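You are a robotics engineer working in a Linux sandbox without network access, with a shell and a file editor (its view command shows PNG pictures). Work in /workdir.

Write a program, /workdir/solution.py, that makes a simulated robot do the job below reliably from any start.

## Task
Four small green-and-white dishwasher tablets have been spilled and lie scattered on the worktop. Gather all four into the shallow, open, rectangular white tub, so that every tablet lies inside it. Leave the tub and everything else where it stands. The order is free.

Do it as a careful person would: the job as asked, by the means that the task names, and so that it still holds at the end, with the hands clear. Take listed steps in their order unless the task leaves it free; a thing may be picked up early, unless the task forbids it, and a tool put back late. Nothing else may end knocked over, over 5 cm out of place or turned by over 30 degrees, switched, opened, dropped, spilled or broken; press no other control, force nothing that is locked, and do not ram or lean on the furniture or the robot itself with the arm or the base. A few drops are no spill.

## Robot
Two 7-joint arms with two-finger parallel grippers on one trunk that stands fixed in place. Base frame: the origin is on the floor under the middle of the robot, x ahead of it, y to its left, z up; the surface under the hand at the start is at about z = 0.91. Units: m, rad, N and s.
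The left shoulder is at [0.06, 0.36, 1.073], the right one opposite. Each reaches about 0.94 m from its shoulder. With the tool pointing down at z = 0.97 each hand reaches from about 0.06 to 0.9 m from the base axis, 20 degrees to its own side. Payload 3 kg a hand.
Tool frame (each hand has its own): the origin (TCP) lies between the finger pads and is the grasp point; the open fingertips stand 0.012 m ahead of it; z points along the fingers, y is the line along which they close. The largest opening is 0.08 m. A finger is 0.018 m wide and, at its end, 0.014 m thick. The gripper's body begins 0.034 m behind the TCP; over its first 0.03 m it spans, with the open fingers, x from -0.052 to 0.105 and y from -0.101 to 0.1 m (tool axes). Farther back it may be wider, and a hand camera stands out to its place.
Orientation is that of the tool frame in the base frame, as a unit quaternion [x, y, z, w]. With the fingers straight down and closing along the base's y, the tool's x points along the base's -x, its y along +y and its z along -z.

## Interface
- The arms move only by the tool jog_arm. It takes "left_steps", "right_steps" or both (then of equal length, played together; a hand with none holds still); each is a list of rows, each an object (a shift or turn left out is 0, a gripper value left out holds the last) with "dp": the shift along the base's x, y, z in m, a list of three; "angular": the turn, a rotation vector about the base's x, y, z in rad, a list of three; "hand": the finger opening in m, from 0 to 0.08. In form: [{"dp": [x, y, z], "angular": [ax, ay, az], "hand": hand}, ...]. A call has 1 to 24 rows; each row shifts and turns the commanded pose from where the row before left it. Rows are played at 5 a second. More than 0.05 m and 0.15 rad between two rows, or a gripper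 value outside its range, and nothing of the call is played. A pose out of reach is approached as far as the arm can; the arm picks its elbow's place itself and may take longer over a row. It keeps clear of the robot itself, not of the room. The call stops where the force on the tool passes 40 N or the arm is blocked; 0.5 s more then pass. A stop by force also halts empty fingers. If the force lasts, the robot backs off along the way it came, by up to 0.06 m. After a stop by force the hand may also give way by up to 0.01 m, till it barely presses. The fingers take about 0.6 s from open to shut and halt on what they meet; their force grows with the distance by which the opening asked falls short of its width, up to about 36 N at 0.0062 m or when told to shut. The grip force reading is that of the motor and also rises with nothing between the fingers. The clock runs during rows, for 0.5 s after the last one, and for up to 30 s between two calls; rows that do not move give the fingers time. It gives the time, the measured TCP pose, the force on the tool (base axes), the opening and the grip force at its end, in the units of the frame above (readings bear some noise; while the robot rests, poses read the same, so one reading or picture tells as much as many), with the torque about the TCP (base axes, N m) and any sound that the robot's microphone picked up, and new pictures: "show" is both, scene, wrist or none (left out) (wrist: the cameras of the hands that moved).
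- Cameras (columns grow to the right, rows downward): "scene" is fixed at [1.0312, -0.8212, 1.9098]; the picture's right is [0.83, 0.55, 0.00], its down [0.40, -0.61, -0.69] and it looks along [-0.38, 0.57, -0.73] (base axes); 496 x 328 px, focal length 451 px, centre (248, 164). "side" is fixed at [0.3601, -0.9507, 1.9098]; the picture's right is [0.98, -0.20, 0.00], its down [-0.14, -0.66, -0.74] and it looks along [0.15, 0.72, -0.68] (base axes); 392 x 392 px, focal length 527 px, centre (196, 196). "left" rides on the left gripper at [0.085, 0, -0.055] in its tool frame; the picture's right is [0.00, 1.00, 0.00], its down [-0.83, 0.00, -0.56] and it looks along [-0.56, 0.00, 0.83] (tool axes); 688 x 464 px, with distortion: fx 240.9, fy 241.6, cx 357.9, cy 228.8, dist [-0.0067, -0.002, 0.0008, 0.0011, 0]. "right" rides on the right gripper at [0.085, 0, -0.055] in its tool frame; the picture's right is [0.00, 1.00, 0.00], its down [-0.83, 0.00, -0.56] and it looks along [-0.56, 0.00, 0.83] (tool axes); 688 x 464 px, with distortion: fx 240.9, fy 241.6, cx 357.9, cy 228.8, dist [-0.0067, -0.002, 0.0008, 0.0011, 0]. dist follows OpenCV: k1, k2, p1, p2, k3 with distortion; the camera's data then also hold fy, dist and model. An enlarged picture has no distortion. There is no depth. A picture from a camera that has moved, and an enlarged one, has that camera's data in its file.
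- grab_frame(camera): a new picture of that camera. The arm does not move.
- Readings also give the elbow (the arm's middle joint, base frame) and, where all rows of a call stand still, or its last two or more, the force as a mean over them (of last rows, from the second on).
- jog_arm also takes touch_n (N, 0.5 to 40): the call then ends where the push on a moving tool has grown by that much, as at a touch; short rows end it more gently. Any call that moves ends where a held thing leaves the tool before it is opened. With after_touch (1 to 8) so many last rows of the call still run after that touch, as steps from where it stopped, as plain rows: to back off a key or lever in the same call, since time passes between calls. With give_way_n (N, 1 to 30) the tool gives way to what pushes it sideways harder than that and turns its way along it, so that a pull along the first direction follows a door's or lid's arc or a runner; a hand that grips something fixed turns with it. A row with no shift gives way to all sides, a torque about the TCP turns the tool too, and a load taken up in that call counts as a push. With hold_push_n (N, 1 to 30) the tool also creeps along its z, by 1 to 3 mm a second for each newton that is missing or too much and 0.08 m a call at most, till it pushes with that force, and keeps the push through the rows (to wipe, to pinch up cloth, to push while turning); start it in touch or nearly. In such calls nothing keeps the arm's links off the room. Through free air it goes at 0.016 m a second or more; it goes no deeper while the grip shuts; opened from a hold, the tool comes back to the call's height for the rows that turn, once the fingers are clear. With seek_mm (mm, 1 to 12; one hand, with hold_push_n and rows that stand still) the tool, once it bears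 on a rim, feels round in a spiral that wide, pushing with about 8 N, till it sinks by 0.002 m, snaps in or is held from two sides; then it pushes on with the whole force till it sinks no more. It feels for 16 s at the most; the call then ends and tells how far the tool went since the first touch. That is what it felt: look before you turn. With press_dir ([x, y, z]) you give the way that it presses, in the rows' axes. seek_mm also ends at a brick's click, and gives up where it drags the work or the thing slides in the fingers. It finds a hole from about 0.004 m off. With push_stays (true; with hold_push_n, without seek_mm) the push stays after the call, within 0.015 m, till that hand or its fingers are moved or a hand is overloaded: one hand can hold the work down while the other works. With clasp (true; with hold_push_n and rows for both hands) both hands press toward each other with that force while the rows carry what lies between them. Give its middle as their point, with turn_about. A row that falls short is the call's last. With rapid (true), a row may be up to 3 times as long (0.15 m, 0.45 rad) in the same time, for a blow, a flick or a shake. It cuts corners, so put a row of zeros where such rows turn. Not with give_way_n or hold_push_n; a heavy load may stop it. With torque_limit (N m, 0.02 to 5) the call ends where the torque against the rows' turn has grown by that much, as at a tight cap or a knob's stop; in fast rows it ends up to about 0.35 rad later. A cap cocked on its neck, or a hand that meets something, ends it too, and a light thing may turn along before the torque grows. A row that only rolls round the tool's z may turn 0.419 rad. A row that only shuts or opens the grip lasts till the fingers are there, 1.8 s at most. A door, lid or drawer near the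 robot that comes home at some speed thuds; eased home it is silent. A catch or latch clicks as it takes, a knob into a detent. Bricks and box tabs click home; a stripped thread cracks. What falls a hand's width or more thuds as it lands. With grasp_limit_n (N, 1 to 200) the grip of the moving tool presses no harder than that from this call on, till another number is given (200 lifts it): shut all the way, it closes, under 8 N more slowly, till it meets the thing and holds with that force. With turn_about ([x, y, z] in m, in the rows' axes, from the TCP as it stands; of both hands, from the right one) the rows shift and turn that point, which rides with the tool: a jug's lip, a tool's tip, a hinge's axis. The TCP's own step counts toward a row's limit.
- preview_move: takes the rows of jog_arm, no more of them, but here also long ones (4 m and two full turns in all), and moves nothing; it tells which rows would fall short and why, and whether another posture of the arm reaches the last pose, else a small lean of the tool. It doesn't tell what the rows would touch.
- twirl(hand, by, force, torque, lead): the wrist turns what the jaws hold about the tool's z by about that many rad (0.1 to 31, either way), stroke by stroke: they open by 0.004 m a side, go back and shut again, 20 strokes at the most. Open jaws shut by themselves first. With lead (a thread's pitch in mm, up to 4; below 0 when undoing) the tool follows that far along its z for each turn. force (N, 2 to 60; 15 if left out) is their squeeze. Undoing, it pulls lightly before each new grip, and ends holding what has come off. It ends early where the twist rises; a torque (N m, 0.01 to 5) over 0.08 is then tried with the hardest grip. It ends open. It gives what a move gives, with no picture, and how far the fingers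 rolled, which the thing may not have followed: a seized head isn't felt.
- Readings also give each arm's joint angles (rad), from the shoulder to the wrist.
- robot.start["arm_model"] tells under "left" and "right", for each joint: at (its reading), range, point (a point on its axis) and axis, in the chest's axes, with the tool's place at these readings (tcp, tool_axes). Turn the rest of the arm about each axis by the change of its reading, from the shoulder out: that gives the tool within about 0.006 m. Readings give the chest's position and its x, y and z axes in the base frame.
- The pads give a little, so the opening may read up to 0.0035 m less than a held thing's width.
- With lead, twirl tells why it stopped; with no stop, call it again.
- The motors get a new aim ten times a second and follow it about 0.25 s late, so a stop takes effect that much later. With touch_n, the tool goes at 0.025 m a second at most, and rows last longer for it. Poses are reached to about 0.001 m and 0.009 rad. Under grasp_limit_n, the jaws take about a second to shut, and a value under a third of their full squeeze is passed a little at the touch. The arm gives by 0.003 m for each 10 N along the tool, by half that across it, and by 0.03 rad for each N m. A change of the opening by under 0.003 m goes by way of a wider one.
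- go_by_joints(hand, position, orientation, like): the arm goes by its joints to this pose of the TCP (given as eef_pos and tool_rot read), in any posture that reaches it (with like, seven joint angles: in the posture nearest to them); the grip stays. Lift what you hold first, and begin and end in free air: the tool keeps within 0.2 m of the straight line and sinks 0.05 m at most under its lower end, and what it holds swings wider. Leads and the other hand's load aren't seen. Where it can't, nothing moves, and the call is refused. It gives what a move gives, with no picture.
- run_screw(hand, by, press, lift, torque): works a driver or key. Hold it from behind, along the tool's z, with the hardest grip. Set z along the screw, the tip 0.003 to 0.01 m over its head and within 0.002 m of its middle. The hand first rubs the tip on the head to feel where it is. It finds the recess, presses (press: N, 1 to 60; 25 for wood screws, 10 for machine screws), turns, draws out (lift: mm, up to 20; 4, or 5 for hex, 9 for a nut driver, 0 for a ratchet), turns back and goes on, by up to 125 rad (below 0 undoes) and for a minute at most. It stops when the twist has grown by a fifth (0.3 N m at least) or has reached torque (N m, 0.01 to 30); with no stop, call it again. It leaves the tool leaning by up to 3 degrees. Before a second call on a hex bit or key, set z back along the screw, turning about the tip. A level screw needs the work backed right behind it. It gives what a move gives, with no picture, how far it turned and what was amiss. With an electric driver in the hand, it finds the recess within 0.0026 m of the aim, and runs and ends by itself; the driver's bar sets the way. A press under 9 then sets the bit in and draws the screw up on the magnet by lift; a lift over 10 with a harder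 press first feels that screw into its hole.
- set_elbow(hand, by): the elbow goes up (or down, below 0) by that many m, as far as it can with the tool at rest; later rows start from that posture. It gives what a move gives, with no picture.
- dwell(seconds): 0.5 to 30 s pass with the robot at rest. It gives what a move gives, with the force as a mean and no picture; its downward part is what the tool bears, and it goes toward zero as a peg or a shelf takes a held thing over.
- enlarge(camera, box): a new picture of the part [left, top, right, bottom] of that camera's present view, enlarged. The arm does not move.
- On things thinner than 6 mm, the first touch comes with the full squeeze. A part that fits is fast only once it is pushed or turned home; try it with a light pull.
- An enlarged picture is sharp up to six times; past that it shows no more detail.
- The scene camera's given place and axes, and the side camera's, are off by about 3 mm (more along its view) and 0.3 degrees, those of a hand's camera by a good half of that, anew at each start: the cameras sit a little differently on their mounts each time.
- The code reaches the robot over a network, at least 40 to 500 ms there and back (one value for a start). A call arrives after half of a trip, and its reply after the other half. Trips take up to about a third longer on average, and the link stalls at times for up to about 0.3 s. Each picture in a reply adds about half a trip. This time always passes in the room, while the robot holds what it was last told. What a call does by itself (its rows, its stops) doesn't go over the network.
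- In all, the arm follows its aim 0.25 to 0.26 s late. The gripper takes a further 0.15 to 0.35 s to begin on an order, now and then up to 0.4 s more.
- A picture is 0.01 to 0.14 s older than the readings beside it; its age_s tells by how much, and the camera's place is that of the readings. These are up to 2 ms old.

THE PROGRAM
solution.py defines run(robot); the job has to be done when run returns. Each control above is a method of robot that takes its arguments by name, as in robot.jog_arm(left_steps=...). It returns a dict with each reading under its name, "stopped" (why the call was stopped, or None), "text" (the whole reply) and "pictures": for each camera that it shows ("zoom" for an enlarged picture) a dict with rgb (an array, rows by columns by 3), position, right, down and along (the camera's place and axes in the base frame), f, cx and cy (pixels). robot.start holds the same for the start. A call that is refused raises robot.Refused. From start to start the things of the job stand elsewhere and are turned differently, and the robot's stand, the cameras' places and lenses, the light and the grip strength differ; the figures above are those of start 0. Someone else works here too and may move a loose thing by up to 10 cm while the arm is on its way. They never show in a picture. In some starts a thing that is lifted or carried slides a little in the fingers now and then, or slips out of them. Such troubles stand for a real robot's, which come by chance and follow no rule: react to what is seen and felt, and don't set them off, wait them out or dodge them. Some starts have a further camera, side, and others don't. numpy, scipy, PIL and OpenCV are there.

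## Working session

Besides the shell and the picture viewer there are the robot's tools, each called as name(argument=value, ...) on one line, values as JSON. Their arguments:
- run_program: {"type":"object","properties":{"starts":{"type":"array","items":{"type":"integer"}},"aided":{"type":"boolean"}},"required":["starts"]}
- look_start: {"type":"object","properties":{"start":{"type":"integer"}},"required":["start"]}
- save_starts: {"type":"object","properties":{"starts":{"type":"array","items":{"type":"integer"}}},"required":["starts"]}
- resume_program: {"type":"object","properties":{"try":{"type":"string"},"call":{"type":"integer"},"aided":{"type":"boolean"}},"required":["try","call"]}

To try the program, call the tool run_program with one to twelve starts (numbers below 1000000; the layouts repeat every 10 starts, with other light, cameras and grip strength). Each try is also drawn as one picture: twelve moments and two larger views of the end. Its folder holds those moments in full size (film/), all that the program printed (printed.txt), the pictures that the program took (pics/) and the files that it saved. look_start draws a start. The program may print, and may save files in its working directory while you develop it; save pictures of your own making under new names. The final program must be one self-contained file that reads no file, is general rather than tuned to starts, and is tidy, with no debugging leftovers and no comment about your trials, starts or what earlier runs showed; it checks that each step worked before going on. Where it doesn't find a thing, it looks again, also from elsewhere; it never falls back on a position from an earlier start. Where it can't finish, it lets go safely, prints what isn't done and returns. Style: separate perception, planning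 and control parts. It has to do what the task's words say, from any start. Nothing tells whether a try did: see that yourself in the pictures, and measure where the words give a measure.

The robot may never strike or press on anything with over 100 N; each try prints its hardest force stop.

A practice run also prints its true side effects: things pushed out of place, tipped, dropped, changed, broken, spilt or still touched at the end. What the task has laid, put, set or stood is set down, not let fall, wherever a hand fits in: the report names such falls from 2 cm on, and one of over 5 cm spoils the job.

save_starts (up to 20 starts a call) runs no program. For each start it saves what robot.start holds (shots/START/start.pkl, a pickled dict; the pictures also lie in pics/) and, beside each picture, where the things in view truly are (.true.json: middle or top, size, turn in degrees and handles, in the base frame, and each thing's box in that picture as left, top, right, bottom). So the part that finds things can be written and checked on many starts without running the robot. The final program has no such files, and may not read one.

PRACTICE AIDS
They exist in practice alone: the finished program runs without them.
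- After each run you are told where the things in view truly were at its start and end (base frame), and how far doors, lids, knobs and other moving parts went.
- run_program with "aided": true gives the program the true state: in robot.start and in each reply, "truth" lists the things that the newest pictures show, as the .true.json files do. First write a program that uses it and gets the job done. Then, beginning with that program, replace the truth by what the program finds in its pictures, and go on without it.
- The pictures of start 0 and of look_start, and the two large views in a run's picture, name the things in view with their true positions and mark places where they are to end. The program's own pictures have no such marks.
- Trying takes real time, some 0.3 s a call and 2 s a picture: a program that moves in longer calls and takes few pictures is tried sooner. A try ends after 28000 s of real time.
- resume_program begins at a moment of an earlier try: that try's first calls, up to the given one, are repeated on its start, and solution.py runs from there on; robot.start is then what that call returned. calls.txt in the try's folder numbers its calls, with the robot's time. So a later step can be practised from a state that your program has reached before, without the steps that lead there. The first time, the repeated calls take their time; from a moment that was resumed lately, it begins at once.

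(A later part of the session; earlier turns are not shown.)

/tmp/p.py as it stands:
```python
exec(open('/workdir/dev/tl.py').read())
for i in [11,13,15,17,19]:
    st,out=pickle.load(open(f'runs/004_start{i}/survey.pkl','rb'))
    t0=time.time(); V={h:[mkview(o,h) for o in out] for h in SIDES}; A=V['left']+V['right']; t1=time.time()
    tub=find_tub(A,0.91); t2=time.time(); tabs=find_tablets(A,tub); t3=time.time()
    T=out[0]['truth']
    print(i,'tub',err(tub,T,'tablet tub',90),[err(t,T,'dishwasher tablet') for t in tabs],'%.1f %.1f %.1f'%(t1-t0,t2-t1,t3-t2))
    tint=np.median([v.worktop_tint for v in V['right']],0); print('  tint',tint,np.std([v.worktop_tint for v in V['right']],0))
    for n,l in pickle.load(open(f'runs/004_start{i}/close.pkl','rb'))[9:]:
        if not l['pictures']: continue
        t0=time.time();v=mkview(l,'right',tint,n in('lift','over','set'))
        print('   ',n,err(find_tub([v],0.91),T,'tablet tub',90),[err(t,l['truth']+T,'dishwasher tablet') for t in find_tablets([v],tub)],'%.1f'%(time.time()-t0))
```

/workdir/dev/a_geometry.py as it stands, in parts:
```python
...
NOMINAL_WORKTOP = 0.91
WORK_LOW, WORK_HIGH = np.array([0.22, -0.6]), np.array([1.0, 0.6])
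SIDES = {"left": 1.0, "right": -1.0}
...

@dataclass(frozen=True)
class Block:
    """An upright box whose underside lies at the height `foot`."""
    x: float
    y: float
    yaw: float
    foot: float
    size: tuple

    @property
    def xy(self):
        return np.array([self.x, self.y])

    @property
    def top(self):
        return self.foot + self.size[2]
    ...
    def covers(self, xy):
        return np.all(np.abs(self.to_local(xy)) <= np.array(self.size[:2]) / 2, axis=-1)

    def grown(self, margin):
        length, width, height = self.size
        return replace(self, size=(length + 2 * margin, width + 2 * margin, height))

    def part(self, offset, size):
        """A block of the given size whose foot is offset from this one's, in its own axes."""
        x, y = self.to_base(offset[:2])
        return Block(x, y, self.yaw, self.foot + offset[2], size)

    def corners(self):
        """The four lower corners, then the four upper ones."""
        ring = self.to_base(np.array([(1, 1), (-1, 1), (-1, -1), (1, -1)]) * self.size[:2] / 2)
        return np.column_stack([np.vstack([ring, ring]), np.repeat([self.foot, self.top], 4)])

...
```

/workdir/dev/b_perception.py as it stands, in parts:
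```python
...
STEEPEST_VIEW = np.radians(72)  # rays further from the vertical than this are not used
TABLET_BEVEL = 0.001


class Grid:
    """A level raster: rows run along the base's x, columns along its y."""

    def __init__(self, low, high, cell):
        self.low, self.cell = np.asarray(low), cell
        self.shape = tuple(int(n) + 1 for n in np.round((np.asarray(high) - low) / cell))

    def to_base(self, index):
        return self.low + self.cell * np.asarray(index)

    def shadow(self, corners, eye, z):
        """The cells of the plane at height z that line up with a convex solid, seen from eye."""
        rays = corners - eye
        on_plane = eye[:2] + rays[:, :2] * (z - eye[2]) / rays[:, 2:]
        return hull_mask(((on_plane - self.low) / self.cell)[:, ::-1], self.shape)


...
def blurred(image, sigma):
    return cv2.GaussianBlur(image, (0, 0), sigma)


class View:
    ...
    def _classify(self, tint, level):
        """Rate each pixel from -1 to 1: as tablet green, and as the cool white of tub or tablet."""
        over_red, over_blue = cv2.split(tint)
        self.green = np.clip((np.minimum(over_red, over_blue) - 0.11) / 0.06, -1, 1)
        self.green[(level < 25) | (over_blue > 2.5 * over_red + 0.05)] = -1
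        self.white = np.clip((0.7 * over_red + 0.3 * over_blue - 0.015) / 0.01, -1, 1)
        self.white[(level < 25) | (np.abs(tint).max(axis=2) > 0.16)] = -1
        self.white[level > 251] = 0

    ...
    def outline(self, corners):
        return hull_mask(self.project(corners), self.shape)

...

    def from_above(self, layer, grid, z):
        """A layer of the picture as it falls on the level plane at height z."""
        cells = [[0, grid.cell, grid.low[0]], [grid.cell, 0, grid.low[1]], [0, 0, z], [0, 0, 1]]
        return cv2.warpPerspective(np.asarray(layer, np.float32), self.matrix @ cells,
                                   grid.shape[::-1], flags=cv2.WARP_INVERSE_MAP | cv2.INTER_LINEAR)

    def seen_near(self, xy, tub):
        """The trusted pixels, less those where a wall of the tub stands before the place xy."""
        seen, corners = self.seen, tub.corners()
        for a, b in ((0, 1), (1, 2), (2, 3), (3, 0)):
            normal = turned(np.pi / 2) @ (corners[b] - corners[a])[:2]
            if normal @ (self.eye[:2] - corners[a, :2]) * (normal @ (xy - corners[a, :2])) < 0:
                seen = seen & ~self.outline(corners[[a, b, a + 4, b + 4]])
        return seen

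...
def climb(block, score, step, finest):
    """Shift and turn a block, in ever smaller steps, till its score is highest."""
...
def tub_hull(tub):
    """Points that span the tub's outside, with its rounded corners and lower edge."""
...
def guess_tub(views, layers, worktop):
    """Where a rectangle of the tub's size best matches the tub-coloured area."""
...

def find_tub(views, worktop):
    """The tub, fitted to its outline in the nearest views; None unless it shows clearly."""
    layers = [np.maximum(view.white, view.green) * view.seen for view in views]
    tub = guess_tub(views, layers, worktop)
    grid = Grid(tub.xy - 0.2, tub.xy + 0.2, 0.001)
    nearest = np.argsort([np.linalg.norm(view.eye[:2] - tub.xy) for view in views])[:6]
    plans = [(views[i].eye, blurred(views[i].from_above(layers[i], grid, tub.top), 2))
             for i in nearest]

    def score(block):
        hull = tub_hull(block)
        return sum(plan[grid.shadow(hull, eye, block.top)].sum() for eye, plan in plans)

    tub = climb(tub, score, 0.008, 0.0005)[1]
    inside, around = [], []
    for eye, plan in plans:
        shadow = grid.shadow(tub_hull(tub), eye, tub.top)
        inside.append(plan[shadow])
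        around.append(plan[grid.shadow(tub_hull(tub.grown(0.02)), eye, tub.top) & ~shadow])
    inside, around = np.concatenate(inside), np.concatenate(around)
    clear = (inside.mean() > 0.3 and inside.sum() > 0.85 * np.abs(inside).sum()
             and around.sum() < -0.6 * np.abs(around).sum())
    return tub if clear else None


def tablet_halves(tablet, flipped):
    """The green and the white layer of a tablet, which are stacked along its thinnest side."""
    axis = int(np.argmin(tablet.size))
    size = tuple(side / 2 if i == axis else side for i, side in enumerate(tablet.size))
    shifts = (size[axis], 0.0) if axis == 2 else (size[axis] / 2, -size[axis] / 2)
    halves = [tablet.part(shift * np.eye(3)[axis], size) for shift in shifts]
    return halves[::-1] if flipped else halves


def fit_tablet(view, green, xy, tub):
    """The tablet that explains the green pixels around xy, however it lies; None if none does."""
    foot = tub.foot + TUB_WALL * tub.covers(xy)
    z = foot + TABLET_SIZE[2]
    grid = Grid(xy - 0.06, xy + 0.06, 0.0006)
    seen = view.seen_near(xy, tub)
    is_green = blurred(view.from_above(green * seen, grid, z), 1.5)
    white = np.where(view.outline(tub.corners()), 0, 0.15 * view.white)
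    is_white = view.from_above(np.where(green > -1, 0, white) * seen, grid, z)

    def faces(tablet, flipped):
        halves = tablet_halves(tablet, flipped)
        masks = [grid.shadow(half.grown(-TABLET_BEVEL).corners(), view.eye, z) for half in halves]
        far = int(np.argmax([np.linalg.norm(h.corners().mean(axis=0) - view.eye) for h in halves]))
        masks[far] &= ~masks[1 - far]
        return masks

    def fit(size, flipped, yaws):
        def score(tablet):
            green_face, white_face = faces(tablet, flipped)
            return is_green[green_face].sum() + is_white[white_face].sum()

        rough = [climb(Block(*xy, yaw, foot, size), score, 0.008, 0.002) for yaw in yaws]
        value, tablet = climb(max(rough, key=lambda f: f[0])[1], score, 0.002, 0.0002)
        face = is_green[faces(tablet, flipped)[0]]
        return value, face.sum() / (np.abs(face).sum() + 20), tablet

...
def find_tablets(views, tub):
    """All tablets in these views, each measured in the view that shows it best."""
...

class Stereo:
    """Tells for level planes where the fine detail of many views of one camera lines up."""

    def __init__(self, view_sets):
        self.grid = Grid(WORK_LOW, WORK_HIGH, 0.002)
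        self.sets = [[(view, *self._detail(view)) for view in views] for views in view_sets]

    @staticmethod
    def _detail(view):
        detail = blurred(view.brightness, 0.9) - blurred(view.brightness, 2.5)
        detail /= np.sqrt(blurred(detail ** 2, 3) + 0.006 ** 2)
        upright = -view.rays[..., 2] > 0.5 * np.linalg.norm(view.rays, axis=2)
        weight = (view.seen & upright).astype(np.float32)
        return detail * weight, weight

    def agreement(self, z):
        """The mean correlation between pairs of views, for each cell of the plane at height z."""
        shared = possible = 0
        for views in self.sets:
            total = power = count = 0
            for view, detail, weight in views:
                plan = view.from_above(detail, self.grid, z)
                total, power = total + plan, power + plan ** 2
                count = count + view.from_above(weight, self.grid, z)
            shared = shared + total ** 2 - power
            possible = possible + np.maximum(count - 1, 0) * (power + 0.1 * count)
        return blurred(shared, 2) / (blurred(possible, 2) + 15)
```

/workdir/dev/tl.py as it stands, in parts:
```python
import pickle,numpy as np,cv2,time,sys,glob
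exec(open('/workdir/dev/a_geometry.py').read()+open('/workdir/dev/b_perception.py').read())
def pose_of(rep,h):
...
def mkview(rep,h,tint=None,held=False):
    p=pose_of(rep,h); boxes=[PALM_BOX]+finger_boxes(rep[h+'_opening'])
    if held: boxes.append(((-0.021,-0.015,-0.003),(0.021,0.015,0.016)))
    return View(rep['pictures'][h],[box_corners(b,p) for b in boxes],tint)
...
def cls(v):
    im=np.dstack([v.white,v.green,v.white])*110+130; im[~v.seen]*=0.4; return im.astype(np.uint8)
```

View /tmp/o.png

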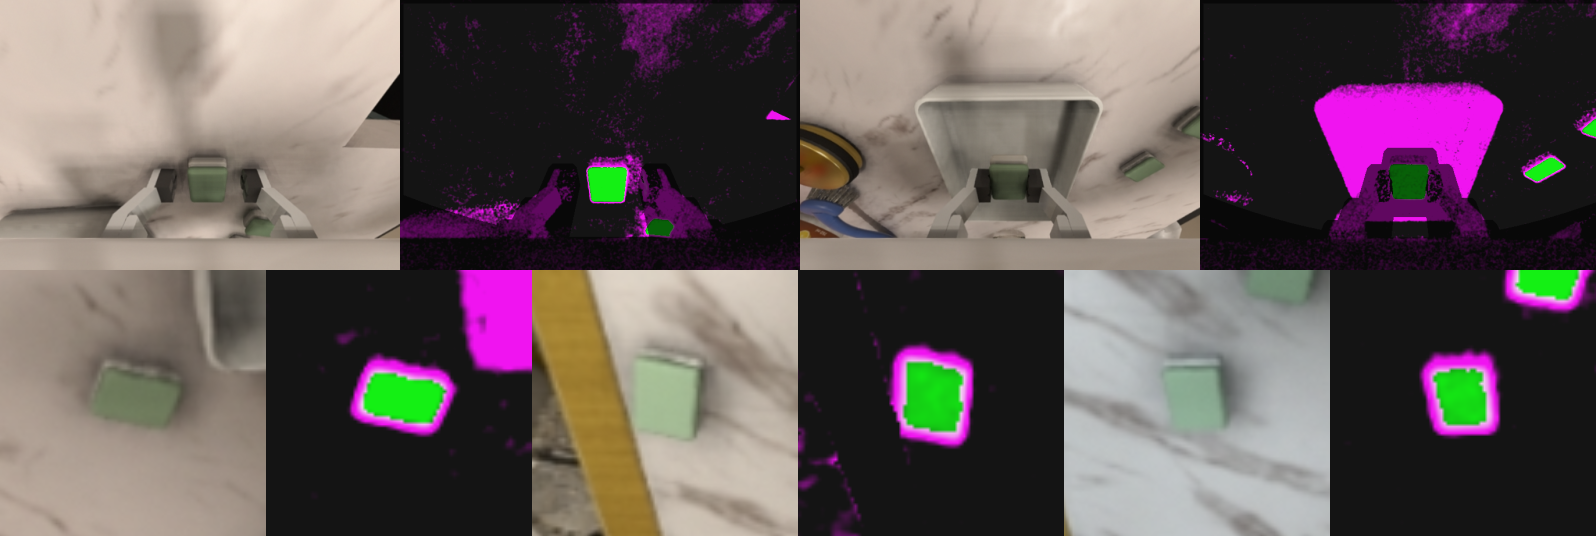

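```bash
cd /workdir; cat > dev/ed.py <<'E'
class F:
    def __init__(s,p): s.p=p; s.s=open(p).read()
    def rep(s,a,b):
        assert s.s.count(a)==1,(s.s.count(a),a)
        s.s=s.s.replace(a,b); open(s.p,'w').write(s.s)
    def between(s,a,z,b):
        i=s.s.index(a); j=s.s.index(z,i) if z else len(s.s)
        s.s=s.s[:i]+b+s.s[j:]; open(s.p,'w').write(s.s)
E
python3 - <<'E'
exec(open('/workdir/dev/ed.py').read())
f=F('/workdir/dev/b_perception.py')
f.rep("- 0.11) / 0.06","- 0.09) / 0.04")
f.between("def find_tub(","    inside, around = [], []",'''def find_tub(views, worktop, last_seen=None):
    """The tub, fitted to its outline in the nearest views; None unless it shows clearly."""
    layers = [np.maximum(view.white, view.green) * view.seen for view in views]
    guess = guess_tub(views, layers, worktop)
    grid = Grid(guess.xy - 0.22, guess.xy + 0.22, 0.001)
    nearest = np.argsort([np.linalg.norm(view.eye[:2] - guess.xy) for view in views])[:6]
    plans = [(views[i].eye, blurred(views[i].from_above(layers[i], grid, guess.top), 2))
             for i in nearest]

    def score(block):
        hull = tub_hull(block)
        return sum(plan[grid.shadow(hull, eye, block.top)].sum() for eye, plan in plans)

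    guesses = [guess, replace(guess, yaw=guess.yaw + np.pi / 2)] + [last_seen] * bool(last_seen)
    tub = max((climb(block, score, 0.008, 0.0005) for block in guesses), key=lambda f: f[0])[1]
''')
f.between("def tablet_halves(","def fit_tablet(",'''def tablet_halves(tablet, flipped):
    """The green and the white layer of a tablet, which are stacked along its thinnest side."""
    across = np.eye(3)[np.argmin(tablet.size)] * min(tablet.size) / 2
    size = np.array(tablet.size) - across - 2 * TABLET_BEVEL
    middle = np.array([0, 0, (tablet.size[2] - size[2]) / 2])
    halves = [tablet.part(middle + sign * across / 2, tuple(size)) for sign in (1, -1)]
    return halves[::-1] if flipped else halves


''')
f.rep("half.grown(-TABLET_BEVEL).corners()","half.corners()")
f.rep("TABLET_BEVEL = 0.001","TABLET_BEVEL = 0.0008")
f.rep('''    is_green = blurred(view.from_above(green * seen, grid, z), 1.5)
''','''    is_green = view.from_above(green, grid, z)
    # A hidden cell counts for nothing next to green ones, and against the tablet elsewhere.
    hidden = view.from_above(seen, grid, z) < 0.99
    nearest = ndimage.distance_transform_edt(hidden, return_distances=False, return_indices=True)
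    is_green = blurred(np.where(hidden, np.minimum(is_green[tuple(nearest)], 0) / 2, is_green), 1.5)
''')
f.rep("return value, face.sum() / (np.abs(face).sum() + 20), tablet","return value, face.sum() / (np.abs(face).sum() + 20), tablet")
f.s+='''def find_worktop(stereo):
    """The height of the worktop: the nominal one, unless the views plainly show another."""
    heights = NOMINAL_WORKTOP + np.arange(-0.04, 0.041, 0.004)
    found = heights[np.argmax([np.sum(stereo.agreement(z) > 0.5) for z in heights])]
    return NOMINAL_WORKTOP if abs(found - NOMINAL_WORKTOP) < 0.01 else float(found)


def find_clutter(stereo, tub):
    """Points on the edges of all that stands on the worktop besides the tub and the tablets."""
    heights = tub.foot + np.arange(-0.008, 0.22, 0.004)
    score = np.array([stereo.agreement(z) for z in heights])
    ridge = ((score >= ndimage.maximum_filter1d(score, 11, axis=0))
             & (score > 0.8 * ndimage.maximum_filter(score, (5, 7, 7))) & (score > 0.24))
    labels, _ = ndimage.label(ridge, np.ones((3, 3, 3)))
    evidence = np.bincount(labels[ridge], score[ridge] - 0.24, minlength=1)
    level, row, column = np.nonzero(ridge & (evidence[labels] > 2.0))
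    points = np.column_stack([stereo.grid.to_base(np.column_stack([row, column])), heights[level]])
    points = points[(points[:, 2] > tub.foot + 0.026) & ~tub.grown(0.012).covers(points[:, :2])]
    return points[np.unique(np.round(points / 0.005), axis=0, return_index=True)[1]]


'''
open(f.p,'w').write(f.s)
E
python3 /tmp/p.py | grep -v "tint\|lift None \[\]\|set "
cat >> dev/tl.py <<'E'
def drawmap(P,T):
    im=np.zeros((390,600,3),np.uint8)
    for t in T:
        if 'size' in t and t['centre'][2]>0.9:
            c=Block(*t['centre'][:2],np.radians(t.get('yaw',0)),0,tuple(t['size'])).corners()[:4,:2]
            cv2.polylines(im,[((c-WORK_LOW)/0.002)[:,::-1].round().astype(np.int32)],True,(90,90,90))
    col=cv2.applyColorMap(np.arange(256,dtype=np.uint8)[:,None],cv2.COLORMAP_TURBO)[:,0]
    for p in P[np.argsort(P[:,2])]:
        r,c=((p[:2]-WORK_LOW)/0.002).round().astype(int); cv2.circle(im,(int(c),int(r)),1,col[int(np.clip((p[2]-0.89)/0.2*255,0,255))].tolist(),-1)
    return im[50:]
E
cat > /tmp/s.py <<'E'
exec(open('/workdir/dev/tl.py').read())
ims=[]
for i in [11,13,15,17,19]:
    st,out=pickle.load(open(f'runs/004_start{i}/survey.pkl','rb'))
    V={h:[mkview(o,h) for o in out] for h in SIDES}
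    t=time.process_time(); s=Stereo(V.values()); P=find_clutter(s,find_tub(V['left']+V['right'],0.91)); print(len(P),time.process_time()-t)
    ims.append(drawmap(P,out[-1]['truth']))
ims.append(ims[0]*0)
cv2.imwrite('/tmp/s.png',np.vstack([np.hstack(ims[:3]),np.hstack(ims[3:])]))
E
python3 /tmp/s.py
```

```text
11 tub (0.9 -2.5 -1) ['(1.2 -1.7 1)', '(0.7 -2.2 1)', '(1.2 -0.9 0)', '(1.2 0.1 -0)'] 2.5 0.2 0.5
    hover None ['(1.4 -2.2 2)', '(12.9 20.9 -76)'] 0.7
    down None ['(1.2 -1.9 1)'] 0.3
    lift None ['(7.8 -8.2 80)'] 0.3
    over (1.6 -2.5 -0) [] 0.2
    up (2.0 -3.0 -0) ['(2.0 -1.5 0)', '(2.3 -1.9 1)', '(6.2 -5.5 2)'] 0.9
13 tub (0.0 2.1 0) ['(1.2 4.1 1)', '(-0.3 -2.1 -1)', '(-0.4 5.1 4)', '(0.1 -1.2 2)'] 3.7 0.4 0.8
    hover (-1.1 5.0 -1) ['(-0.1 3.7 0)', '(-2.7 2.9 3)'] 0.5
    down None ['(-1.8 3.6 -1)'] 0.4
    lift None ['(9.4 20.6 50)'] 0.9
    over (-1.2 -0.2 -0) [] 0.3
    up (-1.3 -1.0 0) ['(-2.1 -0.6 1)', '(-1.6 -1.0 1)', '(-0.8 0.0 4)'] 0.5
15 tub (-0.2 0.5 0) ['(1.2 1.3 1)', '(0.7 2.4 0)', '(-0.2 3.9 -0)', '(-2.4 1.4 1)'] 3.3 0.4 0.8
    hover (-5.5 1.6 -5) ['(0.2 -0.3 -2)', '(-4.3 9.5 -13)', '(0.7 -5.5 2)'] 1.4
    down None ['(0.1 -3.2 -2)'] 0.6
    lift None ['(4.5 -0.7 6)'] 1.2
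    over None ['(6.4 -2.4 -2)', '(-7.3 -1.5 61)'] 1.4
    up (0.5 0.1 1) ['(0.8 -0.3 -0)', '(1.0 -1.2 -0)', '(4.6 0.7 2)', '(3.5 -0.7 -3)'] 0.6
17 tub (0.1 -0.9 0) ['(0.1 0.5 -1)', '(0.3 0.2 -1)', '(0.1 -2.3 1)', '(-0.0 -1.7 -1)'] 3.5 0.3 0.7
    hover (3.4 0.3 0) ['(2.6 -2.3 -1)'] 0.3
    down None ['(2.6 -2.9 -2)'] 0.3
    over (0.0 -1.8 0) [] 0.3
    up (-1.3 -2.2 -1) ['(0.2 -2.1 -1)', '(-0.7 -1.7 -1)'] 0.4
19 tub (0.4 -4.1 -0) ['(0.8 -4.7 1)', '(-0.6 -4.5 -0)', '(2.5 1.0 -0)', '(-0.5 -3.3 -2)'] 3.4 0.3 0.7
    hover (-0.6 0.6 -4) ['(1.4 -3.7 2)', '(-2.4 -12.1 -0)'] 0.3
    down None ['(0.5 -5.1 -1)'] 0.6
    lift (3.1 -2.0 -1) [] 0.8
    over (2.0 -1.0 0) ['(-4.3 -36.9 -22 (0.036, 0.015, 0.026))'] 0.8
    up (2.0 -2.5 0) ['(2.0 -1.8 1)', '(1.7 -2.9 3)', '(1.8 -5.6 3)'] 0.5
4112 13.033798849
3103 13.105332721
3551 12.936966827
2847 12.351497759000004
2236 12.152334732
```

View /tmp/s.png

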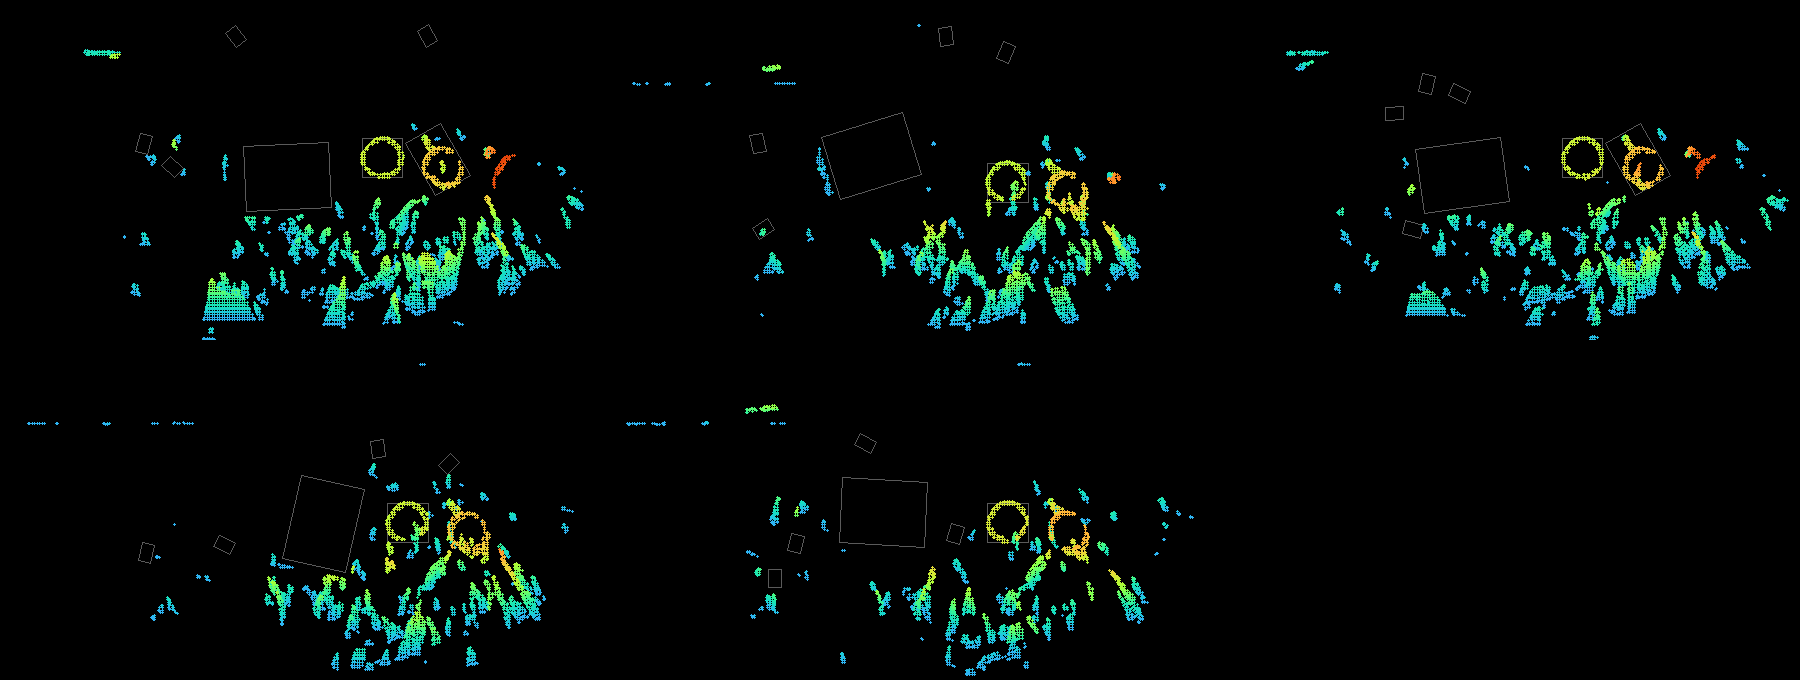

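```bash
cd /workdir; python3 - <<'E'
exec(open('/workdir/dev/ed.py').read())
f=F('/workdir/dev/b_perception.py')
f.between("    def from_above(","    def seen_near(",'''    def _homography(self, grid, z):
        return self.matrix @ [[0, grid.cell, grid.low[0]], [grid.cell, 0, grid.low[1]],
                              [0, 0, z], [0, 0, 1]]

    def from_above(self, layer, grid, z):
        """A layer of the picture as it falls on the level plane at height z."""
        return cv2.warpPerspective(np.asarray(layer, np.float32), self._homography(grid, z),
                                   grid.shape[::-1], flags=cv2.WARP_INVERSE_MAP | cv2.INTER_LINEAR)

    def to_picture(self, plan, grid, z):
        """The reverse of from_above."""
        return cv2.warpPerspective(plan, self._homography(grid, z), self.shape[::-1])

''')
f.between("class Grid:","    def to_base(self, index)",'''@dataclass(frozen=True)
class Grid:
    """A level raster: rows run along the base's x, columns along its y."""
    low: np.ndarray
    cell: float
    shape: tuple

    @classmethod
    def between(cls, low, high, cell):
        return cls(low, cell, tuple(int(n) + 1 for n in np.round((high - low) / cell)))

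    def shrunk(self, centre, share):
        return Grid(centre + share * (self.low - centre), share * self.cell, self.shape)

''')
import re
f.s=re.sub(r"= Grid\(","= Grid.between(",f.s)
f.between("class Stereo:",None,'''class Stereo:
    """Finds heights from where the fine detail in many views of one camera lines up."""

    def __init__(self, views):
        self.views = views
        self.eye = np.mean([view.eye for view in views], axis=0) + (0.08, 0, 0)
        self.grid = Grid.between(self.eye[:2] - (0.2, 0.4), self.eye[:2] + (0.55, 0.4), 0.0025)
        self.details, self.weights = [], []
        for view in views:
            detail = blurred(view.brightness, 0.9) - blurred(view.brightness, 2.5)
            upright = -view.rays[..., 2] > 0.45 * np.linalg.norm(view.rays, axis=2)
            self.weights.append((view.seen & upright).astype(np.float32))
            self.details.append(self.weights[-1] * detail / np.sqrt(blurred(detail ** 2, 3) + 4e-5))

    def grid_at(self, z):
        """The raster at height z; a given cell stays on one line of sight for all heights."""
        return self.grid.shrunk(self.eye[:2], (self.eye[2] - z) / (self.eye[2] - NOMINAL_WORKTOP))

    def _plans(self, layers, z):
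        grid = self.grid_at(z)
        return [view.from_above(layer, grid, z) for view, layer in zip(self.views, layers)]

    def agreement(self, details, z):
        """The mean product of the details over all pairs of views, for each cell at height z."""
        plans, count = self._plans(details, z), sum(self._plans(self.weights, z))
        shared = sum(plans) ** 2 - sum(plan ** 2 for plan in plans)
        return blurred(shared / (count * (count - 1) + 12), 1.8)

    def worktop_height(self):
        heights = NOMINAL_WORKTOP + np.arange(-0.04, 0.041, 0.004)
        votes = np.array([np.sum(self.agreement(self.details, z) > 0.3) for z in heights])
        return float(np.average(heights, weights=np.maximum(votes - 0.6 * votes.max(), 1e-9)))

    def _without_flat_detail(self, z, known):
        """The details, less the worktop's own pattern and less the blocks that are known."""
        grid = self.grid_at(z)
        plans = self._plans(self.details, z)
        total = sum(plans)
        for view, detail, plan in zip(self.views, self.details, plans):
            flat = view.to_picture(total - plan, grid, z)
            likeness = blurred(detail * flat, 3) / np.sqrt(
                blurred(detail ** 2, 3) * blurred(flat ** 2, 3) + 1e-6)
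            explained = likeness > 0.65
            for block in known:
                explained |= view.outline(block.grown(0.008).corners())
            yield detail * ~explained

    def raised_points(self, known):
        """Points on the edges of whatever stands on the worktop, besides the known blocks."""
        worktop = self.worktop_height()
        details = list(self._without_flat_detail(worktop, known))
        heights = worktop + np.arange(0, 0.2, 0.003)
        scores = np.array([self.agreement(details, z) for z in heights])
        level, score = scores.argmax(axis=0), scores.max(axis=0)
        smooth = ndimage.maximum_filter(level, 3) - ndimage.minimum_filter(level, 3) <= 3
        found = smooth & (score > THR)
        labels, _ = ndimage.label(found, np.ones((3, 3)))
        evidence = np.bincount(labels.ravel(), (found * (score - THR)).ravel())
        found &= (evidence[labels] > EV) & (score > 0.7 * ndimage.maximum_filter(score, 5))
        points = np.array([(*self.grid_at(z).to_base(cell), z)
                           for cell, z in zip(np.argwhere(found), heights[level[found]])
                           if z > worktop + 0.02]).reshape(-1, 3)
        return points[np.unique(np.round(points / 0.005), axis=0, return_index=True)[1]]


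''')
E
cat > /tmp/s.py <<'E'
exec(open('/workdir/dev/tl.py').read())
ims=[];THR=0.15;EV=1.5
for i in [11,13,15,17,19]:
    st,out=pickle.load(open(f'runs/004_start{i}/survey.pkl','rb'))
    V={h:[mkview(o,h) for o in out] for h in SIDES}; A=V['left']+V['right']; tub=find_tub(A,0.91); tabs=find_tablets(A,tub)
    t=time.process_time(); P=np.vstack([Stereo(v).raised_points([tub]+tabs) for v in V.values()]); print(len(P),time.process_time()-t)
    ims.append(drawmap(P,[t for o in out for t in o['truth']]))
ims.append(ims[0]*0)
cv2.imwrite('/tmp/s.png',np.vstack([np.hstack(ims[:3]),np.hstack(ims[3:])]))
E
python3 /tmp/s.py
```

```text
1865 7.2635620670000005
1444 6.355961309000001
1863 6.983339527999998
1459 6.671788337000002
1538 7.178852569
```

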